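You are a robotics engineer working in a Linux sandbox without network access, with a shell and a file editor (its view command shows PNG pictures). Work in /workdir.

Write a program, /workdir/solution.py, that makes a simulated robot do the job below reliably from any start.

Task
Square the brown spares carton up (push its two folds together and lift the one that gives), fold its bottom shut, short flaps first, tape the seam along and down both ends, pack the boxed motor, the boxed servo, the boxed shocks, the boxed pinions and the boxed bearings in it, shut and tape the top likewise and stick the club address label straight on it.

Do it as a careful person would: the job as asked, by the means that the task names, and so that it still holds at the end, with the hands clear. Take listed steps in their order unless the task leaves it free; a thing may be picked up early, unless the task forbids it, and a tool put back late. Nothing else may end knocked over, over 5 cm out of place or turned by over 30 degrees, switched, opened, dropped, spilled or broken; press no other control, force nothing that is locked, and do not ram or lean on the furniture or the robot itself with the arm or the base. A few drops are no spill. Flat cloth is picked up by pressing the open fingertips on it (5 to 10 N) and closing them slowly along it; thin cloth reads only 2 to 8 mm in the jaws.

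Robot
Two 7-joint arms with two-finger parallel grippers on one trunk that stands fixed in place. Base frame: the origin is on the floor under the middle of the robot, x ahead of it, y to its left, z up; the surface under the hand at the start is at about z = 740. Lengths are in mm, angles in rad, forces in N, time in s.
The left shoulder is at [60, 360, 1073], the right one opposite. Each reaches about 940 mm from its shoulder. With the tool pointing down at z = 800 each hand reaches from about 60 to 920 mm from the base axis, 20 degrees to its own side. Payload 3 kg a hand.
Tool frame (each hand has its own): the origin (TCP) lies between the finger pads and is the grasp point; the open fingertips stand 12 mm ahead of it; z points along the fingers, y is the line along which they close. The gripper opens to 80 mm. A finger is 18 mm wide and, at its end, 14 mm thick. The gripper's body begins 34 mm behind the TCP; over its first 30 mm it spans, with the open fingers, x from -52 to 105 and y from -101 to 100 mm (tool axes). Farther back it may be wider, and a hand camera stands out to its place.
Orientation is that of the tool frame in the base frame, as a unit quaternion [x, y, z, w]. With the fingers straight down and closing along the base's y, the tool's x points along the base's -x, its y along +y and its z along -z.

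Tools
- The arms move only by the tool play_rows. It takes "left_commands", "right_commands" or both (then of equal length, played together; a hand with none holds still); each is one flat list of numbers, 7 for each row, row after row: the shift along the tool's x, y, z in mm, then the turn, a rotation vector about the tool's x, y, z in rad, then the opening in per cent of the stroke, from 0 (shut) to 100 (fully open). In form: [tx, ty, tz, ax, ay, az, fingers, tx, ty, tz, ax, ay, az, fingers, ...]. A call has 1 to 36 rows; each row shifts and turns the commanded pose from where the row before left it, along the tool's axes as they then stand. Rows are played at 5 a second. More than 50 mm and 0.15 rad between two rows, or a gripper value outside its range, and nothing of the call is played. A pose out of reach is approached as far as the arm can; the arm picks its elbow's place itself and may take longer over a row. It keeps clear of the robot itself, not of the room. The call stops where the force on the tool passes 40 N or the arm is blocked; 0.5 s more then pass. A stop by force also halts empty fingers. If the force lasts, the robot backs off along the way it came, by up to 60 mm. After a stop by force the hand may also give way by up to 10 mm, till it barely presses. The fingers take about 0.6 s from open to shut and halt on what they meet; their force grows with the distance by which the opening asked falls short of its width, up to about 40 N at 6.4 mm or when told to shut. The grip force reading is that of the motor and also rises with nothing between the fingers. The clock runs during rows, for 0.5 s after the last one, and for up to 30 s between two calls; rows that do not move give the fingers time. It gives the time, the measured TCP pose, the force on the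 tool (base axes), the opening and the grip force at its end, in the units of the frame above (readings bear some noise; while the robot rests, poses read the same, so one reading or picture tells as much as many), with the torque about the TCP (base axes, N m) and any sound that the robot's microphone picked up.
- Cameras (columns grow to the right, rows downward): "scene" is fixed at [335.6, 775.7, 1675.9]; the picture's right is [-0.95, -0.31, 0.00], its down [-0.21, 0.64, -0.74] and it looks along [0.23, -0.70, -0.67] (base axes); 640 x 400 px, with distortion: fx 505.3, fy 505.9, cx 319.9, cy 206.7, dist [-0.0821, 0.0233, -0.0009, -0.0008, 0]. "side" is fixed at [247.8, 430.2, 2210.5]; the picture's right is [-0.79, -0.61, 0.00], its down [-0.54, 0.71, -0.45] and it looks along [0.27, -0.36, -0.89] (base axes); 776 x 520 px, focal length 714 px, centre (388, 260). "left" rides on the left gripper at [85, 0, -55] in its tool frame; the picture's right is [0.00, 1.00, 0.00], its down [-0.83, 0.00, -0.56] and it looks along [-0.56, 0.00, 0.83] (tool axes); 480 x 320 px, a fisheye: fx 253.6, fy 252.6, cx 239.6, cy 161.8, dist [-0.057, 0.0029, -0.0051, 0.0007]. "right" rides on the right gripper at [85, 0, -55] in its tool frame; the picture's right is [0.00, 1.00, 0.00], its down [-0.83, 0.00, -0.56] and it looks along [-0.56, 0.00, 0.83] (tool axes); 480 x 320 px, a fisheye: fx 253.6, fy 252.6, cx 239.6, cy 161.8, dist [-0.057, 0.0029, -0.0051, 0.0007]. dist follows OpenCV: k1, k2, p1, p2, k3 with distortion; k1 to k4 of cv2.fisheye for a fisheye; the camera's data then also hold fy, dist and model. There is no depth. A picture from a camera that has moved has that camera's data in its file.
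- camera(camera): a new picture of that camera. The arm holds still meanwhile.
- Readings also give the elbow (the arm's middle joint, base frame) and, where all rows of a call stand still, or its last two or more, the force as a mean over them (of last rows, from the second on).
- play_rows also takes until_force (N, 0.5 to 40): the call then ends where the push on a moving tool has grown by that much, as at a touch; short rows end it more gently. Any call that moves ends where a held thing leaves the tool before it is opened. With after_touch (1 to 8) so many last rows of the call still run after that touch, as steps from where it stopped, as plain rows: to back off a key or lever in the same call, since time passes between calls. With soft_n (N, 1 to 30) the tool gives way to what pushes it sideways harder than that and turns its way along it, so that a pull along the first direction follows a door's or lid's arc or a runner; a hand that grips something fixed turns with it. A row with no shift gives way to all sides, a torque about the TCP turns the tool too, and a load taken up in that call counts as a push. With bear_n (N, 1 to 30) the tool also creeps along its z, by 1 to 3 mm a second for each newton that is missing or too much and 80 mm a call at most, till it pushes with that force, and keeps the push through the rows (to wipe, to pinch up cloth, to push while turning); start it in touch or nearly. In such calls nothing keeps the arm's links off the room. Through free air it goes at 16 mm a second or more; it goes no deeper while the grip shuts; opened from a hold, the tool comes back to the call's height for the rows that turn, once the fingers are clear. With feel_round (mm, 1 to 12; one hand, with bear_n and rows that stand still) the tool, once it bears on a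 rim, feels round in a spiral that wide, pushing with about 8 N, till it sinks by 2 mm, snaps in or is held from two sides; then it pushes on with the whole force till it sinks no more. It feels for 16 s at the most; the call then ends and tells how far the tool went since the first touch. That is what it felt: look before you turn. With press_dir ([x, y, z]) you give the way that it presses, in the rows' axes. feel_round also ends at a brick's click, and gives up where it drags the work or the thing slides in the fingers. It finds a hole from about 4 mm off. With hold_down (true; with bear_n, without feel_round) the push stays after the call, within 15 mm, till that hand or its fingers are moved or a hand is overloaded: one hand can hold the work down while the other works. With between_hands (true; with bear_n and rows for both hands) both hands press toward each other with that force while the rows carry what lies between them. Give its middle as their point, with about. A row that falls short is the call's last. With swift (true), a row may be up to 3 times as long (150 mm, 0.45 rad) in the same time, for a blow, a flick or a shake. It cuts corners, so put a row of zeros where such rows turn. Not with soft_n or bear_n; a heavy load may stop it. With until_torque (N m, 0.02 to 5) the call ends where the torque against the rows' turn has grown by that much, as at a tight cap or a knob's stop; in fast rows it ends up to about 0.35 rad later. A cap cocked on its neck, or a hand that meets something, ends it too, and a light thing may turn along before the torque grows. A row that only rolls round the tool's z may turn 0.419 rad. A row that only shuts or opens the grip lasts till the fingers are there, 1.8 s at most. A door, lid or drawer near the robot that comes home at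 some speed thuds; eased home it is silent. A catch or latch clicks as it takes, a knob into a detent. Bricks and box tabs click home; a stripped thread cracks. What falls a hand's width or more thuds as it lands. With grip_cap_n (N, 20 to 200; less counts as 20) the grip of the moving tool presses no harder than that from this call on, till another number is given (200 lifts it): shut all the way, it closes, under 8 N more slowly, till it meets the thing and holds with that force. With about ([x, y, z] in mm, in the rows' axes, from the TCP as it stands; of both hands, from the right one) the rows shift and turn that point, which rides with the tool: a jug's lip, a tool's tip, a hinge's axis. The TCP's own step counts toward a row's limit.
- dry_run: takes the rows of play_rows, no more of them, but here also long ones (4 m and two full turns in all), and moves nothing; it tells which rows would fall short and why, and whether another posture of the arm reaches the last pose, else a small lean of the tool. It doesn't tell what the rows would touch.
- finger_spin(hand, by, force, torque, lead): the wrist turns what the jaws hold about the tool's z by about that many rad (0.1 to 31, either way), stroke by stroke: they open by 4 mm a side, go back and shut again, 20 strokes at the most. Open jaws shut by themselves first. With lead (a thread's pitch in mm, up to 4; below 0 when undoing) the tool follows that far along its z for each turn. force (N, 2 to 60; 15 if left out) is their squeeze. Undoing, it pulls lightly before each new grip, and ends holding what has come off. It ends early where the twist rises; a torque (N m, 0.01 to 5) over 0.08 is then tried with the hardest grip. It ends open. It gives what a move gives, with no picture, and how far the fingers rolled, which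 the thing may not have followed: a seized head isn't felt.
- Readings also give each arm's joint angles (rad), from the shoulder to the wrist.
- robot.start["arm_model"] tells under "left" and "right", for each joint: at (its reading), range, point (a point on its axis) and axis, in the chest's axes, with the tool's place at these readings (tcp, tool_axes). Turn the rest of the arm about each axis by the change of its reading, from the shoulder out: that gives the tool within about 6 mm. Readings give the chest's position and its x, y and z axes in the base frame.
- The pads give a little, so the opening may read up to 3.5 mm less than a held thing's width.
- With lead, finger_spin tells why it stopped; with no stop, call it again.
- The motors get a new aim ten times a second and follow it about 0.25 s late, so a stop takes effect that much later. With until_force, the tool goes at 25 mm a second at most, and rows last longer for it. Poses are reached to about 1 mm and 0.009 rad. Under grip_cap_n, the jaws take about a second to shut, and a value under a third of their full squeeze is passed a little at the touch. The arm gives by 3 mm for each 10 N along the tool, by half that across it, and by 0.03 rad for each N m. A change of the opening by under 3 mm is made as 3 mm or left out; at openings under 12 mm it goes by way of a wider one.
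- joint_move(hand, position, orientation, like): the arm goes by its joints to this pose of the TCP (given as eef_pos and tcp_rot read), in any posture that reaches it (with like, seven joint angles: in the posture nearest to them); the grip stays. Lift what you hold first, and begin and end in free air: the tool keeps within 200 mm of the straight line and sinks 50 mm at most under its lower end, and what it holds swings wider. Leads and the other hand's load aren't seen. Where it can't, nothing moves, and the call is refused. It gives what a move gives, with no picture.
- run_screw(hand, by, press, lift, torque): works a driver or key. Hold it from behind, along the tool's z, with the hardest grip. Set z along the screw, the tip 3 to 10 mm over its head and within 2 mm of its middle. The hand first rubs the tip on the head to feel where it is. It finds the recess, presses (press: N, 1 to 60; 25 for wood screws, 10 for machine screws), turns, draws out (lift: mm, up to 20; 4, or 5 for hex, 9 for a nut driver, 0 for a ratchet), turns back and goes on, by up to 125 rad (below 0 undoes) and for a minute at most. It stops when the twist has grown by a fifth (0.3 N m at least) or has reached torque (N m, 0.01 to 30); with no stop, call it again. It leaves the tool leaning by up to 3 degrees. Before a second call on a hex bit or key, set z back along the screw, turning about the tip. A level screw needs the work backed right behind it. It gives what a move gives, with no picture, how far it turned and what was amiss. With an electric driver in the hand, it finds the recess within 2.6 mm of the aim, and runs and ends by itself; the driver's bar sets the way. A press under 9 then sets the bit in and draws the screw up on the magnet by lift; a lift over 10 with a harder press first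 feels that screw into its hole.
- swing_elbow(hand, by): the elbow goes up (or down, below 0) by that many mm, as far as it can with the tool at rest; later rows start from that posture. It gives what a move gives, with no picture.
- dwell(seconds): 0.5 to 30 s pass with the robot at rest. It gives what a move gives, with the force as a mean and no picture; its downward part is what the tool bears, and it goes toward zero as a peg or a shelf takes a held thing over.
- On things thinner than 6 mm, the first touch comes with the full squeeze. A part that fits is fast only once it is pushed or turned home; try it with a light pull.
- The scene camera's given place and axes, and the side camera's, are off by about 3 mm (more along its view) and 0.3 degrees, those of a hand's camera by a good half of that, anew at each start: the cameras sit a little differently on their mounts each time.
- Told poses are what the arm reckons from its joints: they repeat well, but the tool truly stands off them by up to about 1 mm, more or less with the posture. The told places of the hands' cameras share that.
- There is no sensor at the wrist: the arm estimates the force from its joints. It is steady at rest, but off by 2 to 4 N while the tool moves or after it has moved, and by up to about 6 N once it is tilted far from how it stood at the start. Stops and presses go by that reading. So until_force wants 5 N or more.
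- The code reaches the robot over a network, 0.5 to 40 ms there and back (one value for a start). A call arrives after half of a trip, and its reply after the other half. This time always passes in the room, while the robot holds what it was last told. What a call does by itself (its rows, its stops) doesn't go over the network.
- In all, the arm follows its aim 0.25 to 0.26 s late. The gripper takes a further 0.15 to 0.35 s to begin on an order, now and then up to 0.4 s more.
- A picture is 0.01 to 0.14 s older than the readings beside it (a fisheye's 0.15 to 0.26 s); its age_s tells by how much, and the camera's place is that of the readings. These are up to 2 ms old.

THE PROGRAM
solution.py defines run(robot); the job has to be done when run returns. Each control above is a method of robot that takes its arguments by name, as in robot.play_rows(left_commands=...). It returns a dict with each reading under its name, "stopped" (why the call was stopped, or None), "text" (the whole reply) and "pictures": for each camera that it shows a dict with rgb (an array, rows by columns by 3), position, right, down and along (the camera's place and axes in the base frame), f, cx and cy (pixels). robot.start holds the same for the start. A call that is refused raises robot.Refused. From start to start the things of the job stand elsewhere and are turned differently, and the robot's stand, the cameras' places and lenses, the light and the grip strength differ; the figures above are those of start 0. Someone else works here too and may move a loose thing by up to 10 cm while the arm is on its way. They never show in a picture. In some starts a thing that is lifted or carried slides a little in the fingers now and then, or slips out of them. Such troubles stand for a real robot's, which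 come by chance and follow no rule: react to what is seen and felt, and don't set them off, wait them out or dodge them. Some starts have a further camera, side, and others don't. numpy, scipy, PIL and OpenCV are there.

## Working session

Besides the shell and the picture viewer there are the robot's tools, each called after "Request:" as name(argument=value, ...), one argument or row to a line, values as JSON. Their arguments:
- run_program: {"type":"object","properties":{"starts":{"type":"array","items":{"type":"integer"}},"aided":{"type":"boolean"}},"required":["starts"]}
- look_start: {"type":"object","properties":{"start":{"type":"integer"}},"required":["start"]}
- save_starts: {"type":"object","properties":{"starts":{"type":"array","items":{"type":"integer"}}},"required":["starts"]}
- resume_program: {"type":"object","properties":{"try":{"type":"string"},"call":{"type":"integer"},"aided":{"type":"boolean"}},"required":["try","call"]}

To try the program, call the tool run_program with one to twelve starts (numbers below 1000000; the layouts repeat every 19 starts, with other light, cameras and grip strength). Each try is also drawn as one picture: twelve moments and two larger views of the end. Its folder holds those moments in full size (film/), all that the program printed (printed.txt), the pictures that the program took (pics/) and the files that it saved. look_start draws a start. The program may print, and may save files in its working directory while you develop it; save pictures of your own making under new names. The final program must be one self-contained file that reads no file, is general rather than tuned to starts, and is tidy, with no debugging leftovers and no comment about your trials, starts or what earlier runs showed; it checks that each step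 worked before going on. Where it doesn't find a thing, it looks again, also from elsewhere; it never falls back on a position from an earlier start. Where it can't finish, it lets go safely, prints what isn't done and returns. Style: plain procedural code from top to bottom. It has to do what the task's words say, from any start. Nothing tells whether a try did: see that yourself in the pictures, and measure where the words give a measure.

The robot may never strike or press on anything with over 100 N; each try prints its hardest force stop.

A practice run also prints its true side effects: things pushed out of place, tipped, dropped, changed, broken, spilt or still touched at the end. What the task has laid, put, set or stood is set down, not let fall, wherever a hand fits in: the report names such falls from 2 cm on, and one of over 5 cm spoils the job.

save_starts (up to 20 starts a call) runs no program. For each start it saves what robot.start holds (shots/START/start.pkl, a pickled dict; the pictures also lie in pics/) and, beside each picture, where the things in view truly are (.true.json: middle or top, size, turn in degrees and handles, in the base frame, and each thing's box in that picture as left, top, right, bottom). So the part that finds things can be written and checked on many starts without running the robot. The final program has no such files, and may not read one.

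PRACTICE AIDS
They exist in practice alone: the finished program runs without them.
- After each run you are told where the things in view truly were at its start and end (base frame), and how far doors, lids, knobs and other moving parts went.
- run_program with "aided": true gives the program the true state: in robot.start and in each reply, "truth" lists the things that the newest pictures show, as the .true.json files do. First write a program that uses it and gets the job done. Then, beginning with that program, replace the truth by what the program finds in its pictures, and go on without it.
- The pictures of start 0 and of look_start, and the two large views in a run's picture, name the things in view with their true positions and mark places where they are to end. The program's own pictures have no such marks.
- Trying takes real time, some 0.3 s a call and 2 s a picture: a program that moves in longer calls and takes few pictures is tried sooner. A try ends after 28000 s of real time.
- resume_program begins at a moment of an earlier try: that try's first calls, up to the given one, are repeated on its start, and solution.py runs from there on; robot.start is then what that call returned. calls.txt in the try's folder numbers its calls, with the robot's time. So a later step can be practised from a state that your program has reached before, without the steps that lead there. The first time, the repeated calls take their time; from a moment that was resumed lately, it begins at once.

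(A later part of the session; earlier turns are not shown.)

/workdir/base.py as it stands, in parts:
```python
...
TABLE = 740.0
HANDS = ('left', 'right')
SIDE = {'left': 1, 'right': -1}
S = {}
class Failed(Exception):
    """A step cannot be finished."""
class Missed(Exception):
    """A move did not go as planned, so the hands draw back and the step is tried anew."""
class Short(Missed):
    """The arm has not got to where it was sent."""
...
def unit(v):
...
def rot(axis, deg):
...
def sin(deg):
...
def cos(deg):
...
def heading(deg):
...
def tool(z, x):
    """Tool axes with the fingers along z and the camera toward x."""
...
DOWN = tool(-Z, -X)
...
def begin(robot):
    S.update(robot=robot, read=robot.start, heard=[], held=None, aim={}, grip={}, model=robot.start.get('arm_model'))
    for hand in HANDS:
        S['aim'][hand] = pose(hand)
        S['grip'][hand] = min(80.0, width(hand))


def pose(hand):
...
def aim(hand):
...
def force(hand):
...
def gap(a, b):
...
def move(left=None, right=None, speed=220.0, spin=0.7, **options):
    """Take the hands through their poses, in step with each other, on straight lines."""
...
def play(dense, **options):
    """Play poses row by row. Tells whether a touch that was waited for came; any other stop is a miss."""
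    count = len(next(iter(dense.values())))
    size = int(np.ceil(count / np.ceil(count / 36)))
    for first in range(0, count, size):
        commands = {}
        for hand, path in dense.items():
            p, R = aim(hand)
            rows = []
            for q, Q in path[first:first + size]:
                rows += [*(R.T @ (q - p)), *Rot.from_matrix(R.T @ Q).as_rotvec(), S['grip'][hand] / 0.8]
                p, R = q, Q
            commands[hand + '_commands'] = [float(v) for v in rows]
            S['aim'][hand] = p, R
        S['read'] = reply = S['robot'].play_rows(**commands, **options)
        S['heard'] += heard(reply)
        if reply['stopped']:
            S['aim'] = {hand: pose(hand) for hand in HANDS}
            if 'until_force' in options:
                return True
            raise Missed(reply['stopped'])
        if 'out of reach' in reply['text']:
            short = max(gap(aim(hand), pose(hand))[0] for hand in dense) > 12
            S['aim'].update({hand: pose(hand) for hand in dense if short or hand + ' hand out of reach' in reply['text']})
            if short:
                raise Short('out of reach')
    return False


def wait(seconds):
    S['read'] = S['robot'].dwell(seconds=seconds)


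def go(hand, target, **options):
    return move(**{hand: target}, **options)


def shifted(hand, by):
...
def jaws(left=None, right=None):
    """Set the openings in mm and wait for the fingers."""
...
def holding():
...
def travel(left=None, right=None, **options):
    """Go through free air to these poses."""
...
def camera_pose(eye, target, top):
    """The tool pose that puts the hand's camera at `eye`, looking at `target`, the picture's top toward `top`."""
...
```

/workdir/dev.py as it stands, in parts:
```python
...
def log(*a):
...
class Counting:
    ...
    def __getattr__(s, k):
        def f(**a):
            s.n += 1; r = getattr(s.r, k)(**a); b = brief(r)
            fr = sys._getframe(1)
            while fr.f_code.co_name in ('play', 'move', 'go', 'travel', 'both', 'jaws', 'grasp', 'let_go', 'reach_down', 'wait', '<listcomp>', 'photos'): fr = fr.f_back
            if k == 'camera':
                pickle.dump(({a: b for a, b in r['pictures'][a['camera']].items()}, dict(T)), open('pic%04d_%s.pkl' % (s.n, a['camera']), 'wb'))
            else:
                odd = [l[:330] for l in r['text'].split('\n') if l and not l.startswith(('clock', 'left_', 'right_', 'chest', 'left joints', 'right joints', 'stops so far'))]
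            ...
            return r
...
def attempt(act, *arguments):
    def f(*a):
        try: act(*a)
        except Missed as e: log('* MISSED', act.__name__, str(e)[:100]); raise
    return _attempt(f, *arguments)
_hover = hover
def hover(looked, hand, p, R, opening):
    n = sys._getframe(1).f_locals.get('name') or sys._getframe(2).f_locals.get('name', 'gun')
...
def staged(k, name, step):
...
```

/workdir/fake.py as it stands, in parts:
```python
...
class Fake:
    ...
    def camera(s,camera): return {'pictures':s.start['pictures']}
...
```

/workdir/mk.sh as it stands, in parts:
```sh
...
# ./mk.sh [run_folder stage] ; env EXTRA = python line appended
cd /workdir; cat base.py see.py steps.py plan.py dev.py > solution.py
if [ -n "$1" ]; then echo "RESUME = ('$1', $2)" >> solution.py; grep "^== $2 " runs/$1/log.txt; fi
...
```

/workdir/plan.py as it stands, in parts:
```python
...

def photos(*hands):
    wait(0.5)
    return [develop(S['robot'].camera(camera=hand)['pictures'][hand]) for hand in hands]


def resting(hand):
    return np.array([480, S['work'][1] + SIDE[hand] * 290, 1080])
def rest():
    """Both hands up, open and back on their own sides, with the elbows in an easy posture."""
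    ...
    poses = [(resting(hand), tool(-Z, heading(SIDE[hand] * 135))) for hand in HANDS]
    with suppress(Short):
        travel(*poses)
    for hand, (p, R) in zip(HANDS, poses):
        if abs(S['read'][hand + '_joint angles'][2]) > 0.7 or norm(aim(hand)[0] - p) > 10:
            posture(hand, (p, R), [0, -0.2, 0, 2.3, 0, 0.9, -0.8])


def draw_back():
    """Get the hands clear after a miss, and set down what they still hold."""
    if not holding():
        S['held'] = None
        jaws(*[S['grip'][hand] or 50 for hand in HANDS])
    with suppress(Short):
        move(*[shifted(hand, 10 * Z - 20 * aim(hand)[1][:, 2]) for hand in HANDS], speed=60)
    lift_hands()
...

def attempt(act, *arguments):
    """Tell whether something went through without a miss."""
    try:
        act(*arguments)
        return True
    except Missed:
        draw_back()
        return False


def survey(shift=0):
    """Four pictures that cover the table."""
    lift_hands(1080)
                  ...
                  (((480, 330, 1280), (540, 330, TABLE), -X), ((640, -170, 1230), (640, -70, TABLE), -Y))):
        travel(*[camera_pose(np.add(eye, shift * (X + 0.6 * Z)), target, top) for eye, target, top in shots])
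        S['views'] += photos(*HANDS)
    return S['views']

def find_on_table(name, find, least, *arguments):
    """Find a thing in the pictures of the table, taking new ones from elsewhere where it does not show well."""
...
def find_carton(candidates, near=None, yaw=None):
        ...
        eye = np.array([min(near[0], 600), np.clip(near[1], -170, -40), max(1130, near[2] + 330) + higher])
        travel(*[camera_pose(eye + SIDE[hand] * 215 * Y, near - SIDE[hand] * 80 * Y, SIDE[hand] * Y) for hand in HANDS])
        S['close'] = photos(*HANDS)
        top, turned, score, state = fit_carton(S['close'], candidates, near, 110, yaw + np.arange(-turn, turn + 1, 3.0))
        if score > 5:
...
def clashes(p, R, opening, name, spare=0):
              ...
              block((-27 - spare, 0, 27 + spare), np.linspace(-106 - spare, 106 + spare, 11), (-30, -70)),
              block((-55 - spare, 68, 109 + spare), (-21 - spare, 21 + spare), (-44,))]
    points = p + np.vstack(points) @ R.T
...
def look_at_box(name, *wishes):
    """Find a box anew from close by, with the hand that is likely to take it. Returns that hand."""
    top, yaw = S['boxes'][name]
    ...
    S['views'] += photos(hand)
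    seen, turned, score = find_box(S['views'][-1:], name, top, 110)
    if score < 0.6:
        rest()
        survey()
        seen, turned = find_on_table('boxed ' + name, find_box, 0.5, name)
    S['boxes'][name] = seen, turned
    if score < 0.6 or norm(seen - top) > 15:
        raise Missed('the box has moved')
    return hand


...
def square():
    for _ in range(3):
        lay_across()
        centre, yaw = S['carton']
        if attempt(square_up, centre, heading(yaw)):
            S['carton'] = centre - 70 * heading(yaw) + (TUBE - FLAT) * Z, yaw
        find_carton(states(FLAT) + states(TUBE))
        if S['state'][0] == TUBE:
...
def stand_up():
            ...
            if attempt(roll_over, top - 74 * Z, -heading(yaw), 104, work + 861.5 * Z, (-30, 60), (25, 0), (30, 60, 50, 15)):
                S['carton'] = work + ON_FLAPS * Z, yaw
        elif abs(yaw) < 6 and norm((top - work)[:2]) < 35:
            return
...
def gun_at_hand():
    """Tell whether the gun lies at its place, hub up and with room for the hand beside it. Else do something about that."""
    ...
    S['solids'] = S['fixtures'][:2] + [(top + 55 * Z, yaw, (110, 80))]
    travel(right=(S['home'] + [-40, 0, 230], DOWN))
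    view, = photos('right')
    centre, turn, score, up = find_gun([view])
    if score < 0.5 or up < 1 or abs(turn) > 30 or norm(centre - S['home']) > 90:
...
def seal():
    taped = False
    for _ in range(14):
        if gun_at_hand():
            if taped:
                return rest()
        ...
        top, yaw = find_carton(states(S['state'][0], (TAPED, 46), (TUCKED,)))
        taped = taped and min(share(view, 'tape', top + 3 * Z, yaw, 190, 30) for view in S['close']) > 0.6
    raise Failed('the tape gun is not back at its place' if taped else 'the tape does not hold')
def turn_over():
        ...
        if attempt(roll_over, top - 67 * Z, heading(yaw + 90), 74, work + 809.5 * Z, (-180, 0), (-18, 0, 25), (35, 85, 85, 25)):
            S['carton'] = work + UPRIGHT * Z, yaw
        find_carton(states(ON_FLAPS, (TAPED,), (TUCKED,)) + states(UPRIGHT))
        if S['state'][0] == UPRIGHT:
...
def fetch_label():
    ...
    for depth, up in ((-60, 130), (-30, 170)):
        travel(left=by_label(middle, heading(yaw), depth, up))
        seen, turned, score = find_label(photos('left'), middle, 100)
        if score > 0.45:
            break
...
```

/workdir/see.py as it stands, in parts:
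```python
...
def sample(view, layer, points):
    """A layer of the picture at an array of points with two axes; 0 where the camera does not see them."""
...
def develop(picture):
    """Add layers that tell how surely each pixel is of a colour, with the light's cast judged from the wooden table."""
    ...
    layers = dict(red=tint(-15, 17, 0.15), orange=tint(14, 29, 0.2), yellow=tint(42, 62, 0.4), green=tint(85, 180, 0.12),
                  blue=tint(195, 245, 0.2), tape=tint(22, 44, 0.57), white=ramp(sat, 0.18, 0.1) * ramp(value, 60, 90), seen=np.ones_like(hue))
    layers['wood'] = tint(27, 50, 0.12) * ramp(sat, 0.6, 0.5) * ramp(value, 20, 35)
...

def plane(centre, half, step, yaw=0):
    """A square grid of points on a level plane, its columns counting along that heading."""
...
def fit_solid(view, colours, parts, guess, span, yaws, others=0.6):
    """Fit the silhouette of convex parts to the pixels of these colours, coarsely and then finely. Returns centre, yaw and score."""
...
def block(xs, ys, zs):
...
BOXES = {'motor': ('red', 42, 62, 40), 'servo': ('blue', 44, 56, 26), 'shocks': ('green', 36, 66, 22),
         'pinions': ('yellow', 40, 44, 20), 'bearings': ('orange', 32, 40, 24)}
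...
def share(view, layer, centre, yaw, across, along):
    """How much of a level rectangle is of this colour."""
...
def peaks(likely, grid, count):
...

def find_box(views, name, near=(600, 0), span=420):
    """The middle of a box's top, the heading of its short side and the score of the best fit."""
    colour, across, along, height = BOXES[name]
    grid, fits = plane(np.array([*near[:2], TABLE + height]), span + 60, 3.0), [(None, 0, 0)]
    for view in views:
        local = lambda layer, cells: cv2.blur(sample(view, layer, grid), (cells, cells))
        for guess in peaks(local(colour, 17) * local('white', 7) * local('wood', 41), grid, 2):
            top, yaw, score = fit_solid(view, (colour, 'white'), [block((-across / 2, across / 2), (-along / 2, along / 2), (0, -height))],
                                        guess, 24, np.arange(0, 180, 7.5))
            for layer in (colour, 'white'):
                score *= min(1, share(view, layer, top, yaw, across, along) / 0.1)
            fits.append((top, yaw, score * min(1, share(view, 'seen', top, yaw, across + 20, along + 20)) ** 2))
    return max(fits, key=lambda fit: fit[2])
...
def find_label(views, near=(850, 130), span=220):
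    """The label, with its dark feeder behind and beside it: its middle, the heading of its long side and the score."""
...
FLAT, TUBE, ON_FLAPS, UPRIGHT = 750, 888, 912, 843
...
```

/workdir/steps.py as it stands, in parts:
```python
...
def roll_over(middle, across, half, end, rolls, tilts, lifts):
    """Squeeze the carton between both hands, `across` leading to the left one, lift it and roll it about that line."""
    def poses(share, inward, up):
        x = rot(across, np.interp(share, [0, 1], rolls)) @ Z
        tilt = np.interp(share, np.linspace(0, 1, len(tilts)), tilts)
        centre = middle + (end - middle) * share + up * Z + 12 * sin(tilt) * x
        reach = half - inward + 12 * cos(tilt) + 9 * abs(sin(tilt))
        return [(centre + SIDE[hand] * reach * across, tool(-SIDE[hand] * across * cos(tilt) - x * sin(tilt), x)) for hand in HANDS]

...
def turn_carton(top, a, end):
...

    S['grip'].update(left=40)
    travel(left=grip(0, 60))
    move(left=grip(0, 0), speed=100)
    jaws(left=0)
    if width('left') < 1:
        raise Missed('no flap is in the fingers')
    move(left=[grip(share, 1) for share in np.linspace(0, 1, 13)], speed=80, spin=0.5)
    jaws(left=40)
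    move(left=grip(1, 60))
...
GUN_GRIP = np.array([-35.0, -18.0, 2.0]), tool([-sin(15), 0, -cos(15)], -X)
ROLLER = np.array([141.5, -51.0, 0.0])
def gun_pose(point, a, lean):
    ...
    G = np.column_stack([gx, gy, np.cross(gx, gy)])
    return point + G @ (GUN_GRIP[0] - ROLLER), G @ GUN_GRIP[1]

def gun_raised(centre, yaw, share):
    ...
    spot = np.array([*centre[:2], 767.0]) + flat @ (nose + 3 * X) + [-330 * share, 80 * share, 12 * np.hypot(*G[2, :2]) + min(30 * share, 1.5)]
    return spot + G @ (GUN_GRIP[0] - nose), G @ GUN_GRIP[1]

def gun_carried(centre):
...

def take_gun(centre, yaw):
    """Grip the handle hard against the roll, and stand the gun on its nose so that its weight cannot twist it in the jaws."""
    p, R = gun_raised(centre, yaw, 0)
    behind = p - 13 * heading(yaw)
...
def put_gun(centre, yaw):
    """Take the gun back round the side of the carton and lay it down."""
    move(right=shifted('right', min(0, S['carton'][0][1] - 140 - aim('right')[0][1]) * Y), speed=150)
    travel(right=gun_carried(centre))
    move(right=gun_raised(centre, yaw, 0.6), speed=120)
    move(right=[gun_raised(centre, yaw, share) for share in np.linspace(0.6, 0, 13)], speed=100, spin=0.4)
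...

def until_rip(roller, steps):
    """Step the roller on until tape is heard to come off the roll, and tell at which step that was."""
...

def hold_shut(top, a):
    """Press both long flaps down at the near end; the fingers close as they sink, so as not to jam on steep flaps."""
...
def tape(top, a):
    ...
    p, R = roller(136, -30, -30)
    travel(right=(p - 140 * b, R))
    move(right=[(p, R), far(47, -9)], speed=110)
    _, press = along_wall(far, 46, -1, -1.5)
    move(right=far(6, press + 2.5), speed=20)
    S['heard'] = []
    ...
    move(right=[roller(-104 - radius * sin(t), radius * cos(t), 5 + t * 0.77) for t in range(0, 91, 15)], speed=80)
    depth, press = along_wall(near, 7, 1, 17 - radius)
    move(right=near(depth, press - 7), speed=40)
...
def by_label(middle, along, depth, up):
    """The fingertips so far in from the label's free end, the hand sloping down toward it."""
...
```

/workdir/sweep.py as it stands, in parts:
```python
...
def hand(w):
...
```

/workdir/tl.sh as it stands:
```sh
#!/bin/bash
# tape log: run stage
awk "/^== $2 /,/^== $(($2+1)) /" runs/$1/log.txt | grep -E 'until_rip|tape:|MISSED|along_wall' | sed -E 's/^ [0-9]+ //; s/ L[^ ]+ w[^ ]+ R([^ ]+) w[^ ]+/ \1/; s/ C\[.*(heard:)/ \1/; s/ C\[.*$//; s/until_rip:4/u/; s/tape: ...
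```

```bash
cd /workdir && python3 - <<'E'
import re
def sub(f, a, b):
    s=open(f).read(); assert s.count(a)==1, (f, s.count(a), a); open(f,'w').write(s.replace(a,b))
# base: remember the way of an interrupted call
sub('base.py', """    size = int(np.ceil(count / np.ceil(count / 36)))
""", """    size = int(np.ceil(count / np.ceil(count / 36)))
    S['way'] = {hand: [aim(hand)] + path for hand, path in dense.items()}
""")
sub('base.py', """            if 'until_force' in options:
                return True
            raise Missed(reply['stopped'])
""", """            if 'until_force' in options or 'left the tool' in reply['stopped']:
                S['way'] = {}
            if 'until_force' in options:
                return True
            raise Missed(reply['stopped'])
""")
sub('base.py', """                raise Short('out of reach')
    return False
""", """                raise Short('out of reach')
    S['way'] = {}
    return False


def retrace():
    \"\"\"Go back the way that a move came before it was cut short.\"\"\"
    if S['way']:
        got = np.argmin(sum(np.array([gap(pose(hand), step) for step in way]) @ [1, 150] for hand, way in S['way'].items()))
        move(**{hand: way[got::-1] for hand, way in S['way'].items()}, speed=80, spin=0.5)
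""")
sub('base.py', "heard=[], held=None, aim={}", "heard=[], held=None, way={}, aim={}")
# see
sub('see.py', "tape=tint(22, 44, 0.57)", "tape=tint(22, 56, 0.57)")
sub('see.py', '''def find_box(views, name, near=(600, 0), span=420):
    """The middle of a box's top, the heading of its short side and the score of the best fit."""
    colour, across, along, height = BOXES[name]
    grid, fits = plane(np.array([*near[:2], TABLE + height]), span + 60, 3.0), [(None, 0, 0)]
    for view in views:
        local = lambda layer, cells: cv2.blur(sample(view, layer, grid), (cells, cells))
        for guess in peaks(local(colour, 17) * local('white', 7) * local('wood', 41), grid, 2):
            top, yaw, score = fit_solid(view, (colour, 'white'), [block((-across / 2, across / 2), (-along / 2, along / 2), (0, -height))],
                                        guess, 24, np.arange(0, 180, 7.5))
            for layer in (colour, 'white'):
                score *= min(1, share(view, layer, top, yaw, across, along) / 0.1)
''', '''def find_box(views, name, *known):
    """The middle of a box's top, the heading of its short side and the score. At its known place, glare may hide its colour."""
    colour, across, along, height = BOXES[name]
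    grid, fits = plane(known[0], 170, 3.0) if known else plane(np.array([600, 0, TABLE + height]), 480, 3.0), [(None, 0, 0)]
    for view in views:
        local = lambda layer, cells: cv2.blur(sample(view, layer, grid), (cells, cells))
        for guess in [*known, *peaks(local(colour, 17) * local('white', 7) * local('wood', 41), grid, 2)]:
            top, yaw, score = fit_solid(view, (colour, 'white'), [block((-across / 2, across / 2), (-along / 2, along / 2), (0, -height))],
                                        guess, 24, np.arange(0, 180, 7.5))
            for layer in ('white',) if known and norm(top - known[0]) < 8 else ('white', colour):
                score *= min(1, share(view, layer, top, yaw, across, along) / 0.1)
''')
# plan
sub('plan.py', """    seen, turned, score = find_box(S['views'][-1:], name, top, 110)
    if score < 0.6:
        rest()
        survey()
        seen, turned = find_on_table('boxed ' + name, find_box, 0.5, name)
    S['boxes'][name] = seen, turned
    if score < 0.6 or norm(seen - top) > 15:
        raise Missed('the box has moved')
    return hand
""", """    seen, turned, score = find_box(S['views'][-1:], name, top)
    if score < 0.6:
        rest()
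        survey()
        seen, turned = find_on_table('boxed ' + name, find_box, 0.5, name)
    S['boxes'][name] = seen, turned
    if norm(seen - top) > 15:
        raise Missed('the box has moved')
    return hand if score >= 0.6 else None
""")
sub('plan.py', "Returns that hand.", "Returns the hand that stands over it.")
sub('plan.py', "block((-55 - spare, 68, 109 + spare), (-21 - spare, 21 + spare), (-44,))]", "block((-55 - spare, 66, 88, 110 + spare), (-23 - spare, 0, 23 + spare), (-44,))]")
sub('plan.py', """    if not holding():
        S['held'] = None
        jaws(*[S['grip'][hand] or 50 for hand in HANDS])
    with suppress(Short):
""", """    with suppress(Missed):
        retrace()
    if not holding():
        S['held'] = None
        jaws(*[S['grip'][hand] or 50 for hand in HANDS])
    with suppress(Short):
""")
sub('plan.py', """    try:
        act(*arguments)
        return True
    except Missed:
        draw_back()
        return False
""", """    with suppress(Missed):
        act(*arguments)
        return True
    for _ in range(4):
        with suppress(Missed):
            draw_back()
            return False
    raise Failed('the hands do not get clear')
""")
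sub('plan.py', """        travel(*[camera_pose(np.add(eye, shift * (X + 0.6 * Z)), target, top) for eye, target, top in shots])
        S['views'] += photos(*HANDS)
""", """        S['views'] += photos_from(*[camera_pose(np.add(eye, shift * (X + 0.6 * Z)), target, top) for eye, target, top in shots])
""")
sub('plan.py', """        travel(*[camera_pose(eye + SIDE[hand] * 215 * Y, near - SIDE[hand] * 80 * Y, SIDE[hand] * Y) for hand in HANDS])
        S['close'] = photos(*HANDS)
""", """        S['close'] = photos_from(*[camera_pose(eye + SIDE[hand] * 215 * Y, near - SIDE[hand] * 80 * Y, SIDE[hand] * Y) for hand in HANDS])
""")
sub('plan.py', """def survey(shift=0):
""", """def photos_from(left=None, right=None):
    \"\"\"Pictures from these poses of the hands, or from as near to them as the arms get.\"\"\"
    if not attempt(travel, left, right):
        with suppress(Short):
            travel(left, right)
    return photos(*[hand for hand, target in zip(HANDS, (left, right)) if target])


def survey(shift=0):
""")
sub('plan.py', """    travel(right=(S['home'] + [-40, 0, 230], DOWN))
    view, = photos('right')
""", """    view, = photos_from(right=(S['home'] + [-40, 0, 230], DOWN))
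""")
sub('plan.py', """        travel(left=by_label(middle, heading(yaw), depth, up))
        seen, turned, score = find_label(photos('left'), middle, 100)
""", """        seen, turned, score = find_label(photos_from(by_label(middle, heading(yaw), depth, up)), middle, 100)
""")
sub('plan.py', """def photos(*hands):
    wait(0.5)
    return [develop(S['robot'].camera(camera=hand)['pictures'][hand]) for hand in hands]


""", "")
sub('see.py', """def plane(centre""", """def photos(*hands):
    wait(0.5)
    return [develop(S['robot'].camera(camera=hand)['pictures'][hand]) for hand in hands]


def plane(centre""")
sub('plan.py', """                S['carton'] = work + ON_FLAPS * Z, yaw
""", """                S['carton'] = work + ON_FLAPS * Z, -90
""")
sub('plan.py', """            S['carton'] = work + UPRIGHT * Z, yaw
""", """            S['carton'] = work + UPRIGHT * Z, 0
""")
sub('plan.py', """    for _ in range(14):
        if gun_at_hand():
""", """    for _ in range(24):
        top, yaw = S['carton']
        if abs(yaw) > 6 or norm((top - S['work'])[:2]) > 35:
            if attempt(roll_over, top - 34 * Z, heading(yaw + 90), 74, S['work'] + (top - 34) * Z, (0, 0), (25, 25), (0, 0, 0, 0)):
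                S['carton'] = S['work'] + top * Z, 0
        elif gun_at_hand():
""")
sub('plan.py', "min(share(view, 'tape', top + 3 * Z, yaw, 190, 30) for view in S['close']) > 0.6", "max(share(view, 'tape', top + 3 * Z, yaw, 190, 30) for view in S['close']) > 0.8")
sub('plan.py', """            for _ in range(3):
                try:
                    return draw_back()
                except (Missed, robot.Refused):
                    continue
            return""", """            with suppress(Failed, robot.Refused):
                attempt(draw_back)
            return""")
# steps
sub('steps.py', '''    """Squeeze the carton between both hands, `across` leading to the left one, lift it and roll it about that line."""
    def poses(share, inward, up):
        x = rot(across, np.interp(share, [0, 1], rolls)) @ Z
''', '''    """Squeeze the carton between both hands, `across` leading to the left one. Lift it, roll it about that line and set it straight."""
    def poses(share, inward, up):
        line = unit(across + (Y - across) * share)
        x = rot(line, np.interp(share, [0, 1], rolls)) @ Z
''')
sub('steps.py', "return [(centre + SIDE[hand] * reach * across, tool(-SIDE[hand] * across * cos(tilt) - x * sin(tilt), x)) for hand in HANDS]",
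 "return [(centre + SIDE[hand] * reach * line, tool(-SIDE[hand] * line * cos(tilt) - x * sin(tilt), x)) for hand in HANDS]")
sub('steps.py', "    return point + G @ (GUN_GRIP[0] - ROLLER), G @ GUN_GRIP[1]", "    return point + G @ (GUN_GRIP[0] - S['slid'] * X - ROLLER), G @ GUN_GRIP[1]")
sub('steps.py', "    return spot + G @ (GUN_GRIP[0] - nose), G @ GUN_GRIP[1]", "    return spot + G @ (GUN_GRIP[0] - S['slid'] * X - nose), G @ GUN_GRIP[1]")
sub('steps.py', '''def take_gun(centre, yaw):
    """Grip the handle hard against the roll, and stand the gun on its nose so that its weight cannot twist it in the jaws."""
''', '''def gun_has_slid():
    """Note and tell how far the gun has slid through the fingers, by how much of its handle the camera misses."""
    view, = photos('right')
    p, R = pose('right')
    handle = p + (block(range(-115, -60, 5), (-17,), (11,)) - GUN_GRIP[0]) @ GUN_GRIP[1] @ R.T
    missing = (sample(view, 'red', handle[None]) < 0.5).sum()
    S['slid'] = 35 + 5 * missing if missing else 0
    return S['slid']


def take_gun(centre, yaw):
    """Grip the handle hard against the roll, and stand the gun on its nose so that its weight cannot twist it in the jaws."""
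    S['slid'] = 0
''')
sub('steps.py', """    move(right=shifted('right', min(0, S['carton'][0][1] - 140 - aim('right')[0][1]) * Y), speed=150)
    travel(right=gun_carried(centre))
""", """    with suppress(Short):
        move(right=shifted('right', min(0, S['carton'][0][1] - 140 - aim('right')[0][1]) * Y), speed=150)
    for _ in range(2):
        gun_has_slid()
        travel(right=gun_carried(centre))
""")
s=open('steps.py').read()
a=s.index('def until_rip'); b=s.index('def hold_shut')
s=s[:a]+'''def rips(target):
    """Step the roller on, and tell whether a length of tape was heard to come off the roll."""
    S['heard'] = []
    move(right=target, speed=40)
    return 'rip' in S['heard']


def along_wall(wall, start, end, press):
    """Press the roller on an end wall until the tape takes, and roll on until two more lengths of it have come off."""
    press = next((press + 1.5 * k for k in range(9) if rips(wall(start + 3 * (-1) ** k, press + 1.5 * k))), None)
    if press is None:
        raise Missed('the tape does not take on an end wall')
    lengths = 0
    for depth in np.linspace(start, end, 12)[1:]:
        lengths += rips(wall(depth, press + 1.2 + abs(depth - start) / 25))
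        if lengths == 2:
            break
    if not lengths:
        raise Missed('the tape does not follow the roller')
    return depth, press


'''+s[b:]
open('steps.py','w').write(s)
sub('steps.py', "along_wall(far, 46, -1, -1.5)", "along_wall(far, 46, 2, -1.5)")
sub('steps.py', "along_wall(near, 7, 1, 17 - radius)", "along_wall(near, 7, 51, 17 - radius)")
sub('steps.py', """    travel(right=(p - 140 * b, R))
""", """    travel(right=(p - 140 * b, R))
    if gun_has_slid():
        raise Missed('the tape gun has slid in the fingers')
""")
sub('steps.py', """    S['grip'].update(left=40)
    travel(left=tips(-40, 150))
    move(left=[tips(-25, 0), tips(19, 0)], speed=80)
    S['grip'].update(left=16)
    move(left=tips(19, 9), speed=8)
    jaws(left=0)
    move(left=[tips(19, 18), tips(15, 40), tips(10, 80)], speed=30)
""", """    S['grip'].update(left=32)
    travel(left=tips(-40, 150))
    move(left=[tips(-25, -3), tips(21, -3)], speed=80)
    # The glue takes hold of the lower finger at the first touch, so the pinch goes on after a stop by force.
    with suppress(Missed):
        move(left=tips(23, 12), speed=10)
    with suppress(Missed):
        jaws(left=0)
    move(left=[tips(23, 21), tips(18, 43), tips(12, 80)], speed=30)
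""")
s=open('dev.py').read().replace("'<listcomp>', 'photos')","'<listcomp>', '<genexpr>', 'photos')")
s=s.replace("_hover = hover\n","""_gun_has_slid = gun_has_slid
def gun_has_slid():
    r = _gun_has_slid()
    if r: log('* SLID', r)
    return r
_hover = hover
""")
s=s.replace("""        except Missed as e: log('* MISSED', act.__name__""","""        except Missed as e: log('* MISSED', act.__name__""")
open('dev.py','w').write(s)
E
sed -i 's/until_rip|tape:/rips:|tape:/; s/until_rip:4/rips:3/' tl.sh
cat > x_peel.py <<'E'
def peel_test():
    S['views'] = []
    survey()
    S['home'] = find_on_table('tape gun', find_gun, 0.5)[0]
    S['label'] = find_on_table('label', find_label, 0.5)
    S['carton'] = np.array([558, S['home'][1] + 330, 912.]), 0
    S['fixtures'] = []
    rest()
    if gun_at_hand():
        take_gun(*S['gun']); gun_has_slid()
        attempt(put_gun, *S['gun'])
    rest()
    fetch_label()
STEPS = [('peel', staged(0, 'peel', peel_test))]
E
EXTRA="$(cat x_peel.py)" ./mk.sh
```

```text
(no output)
```

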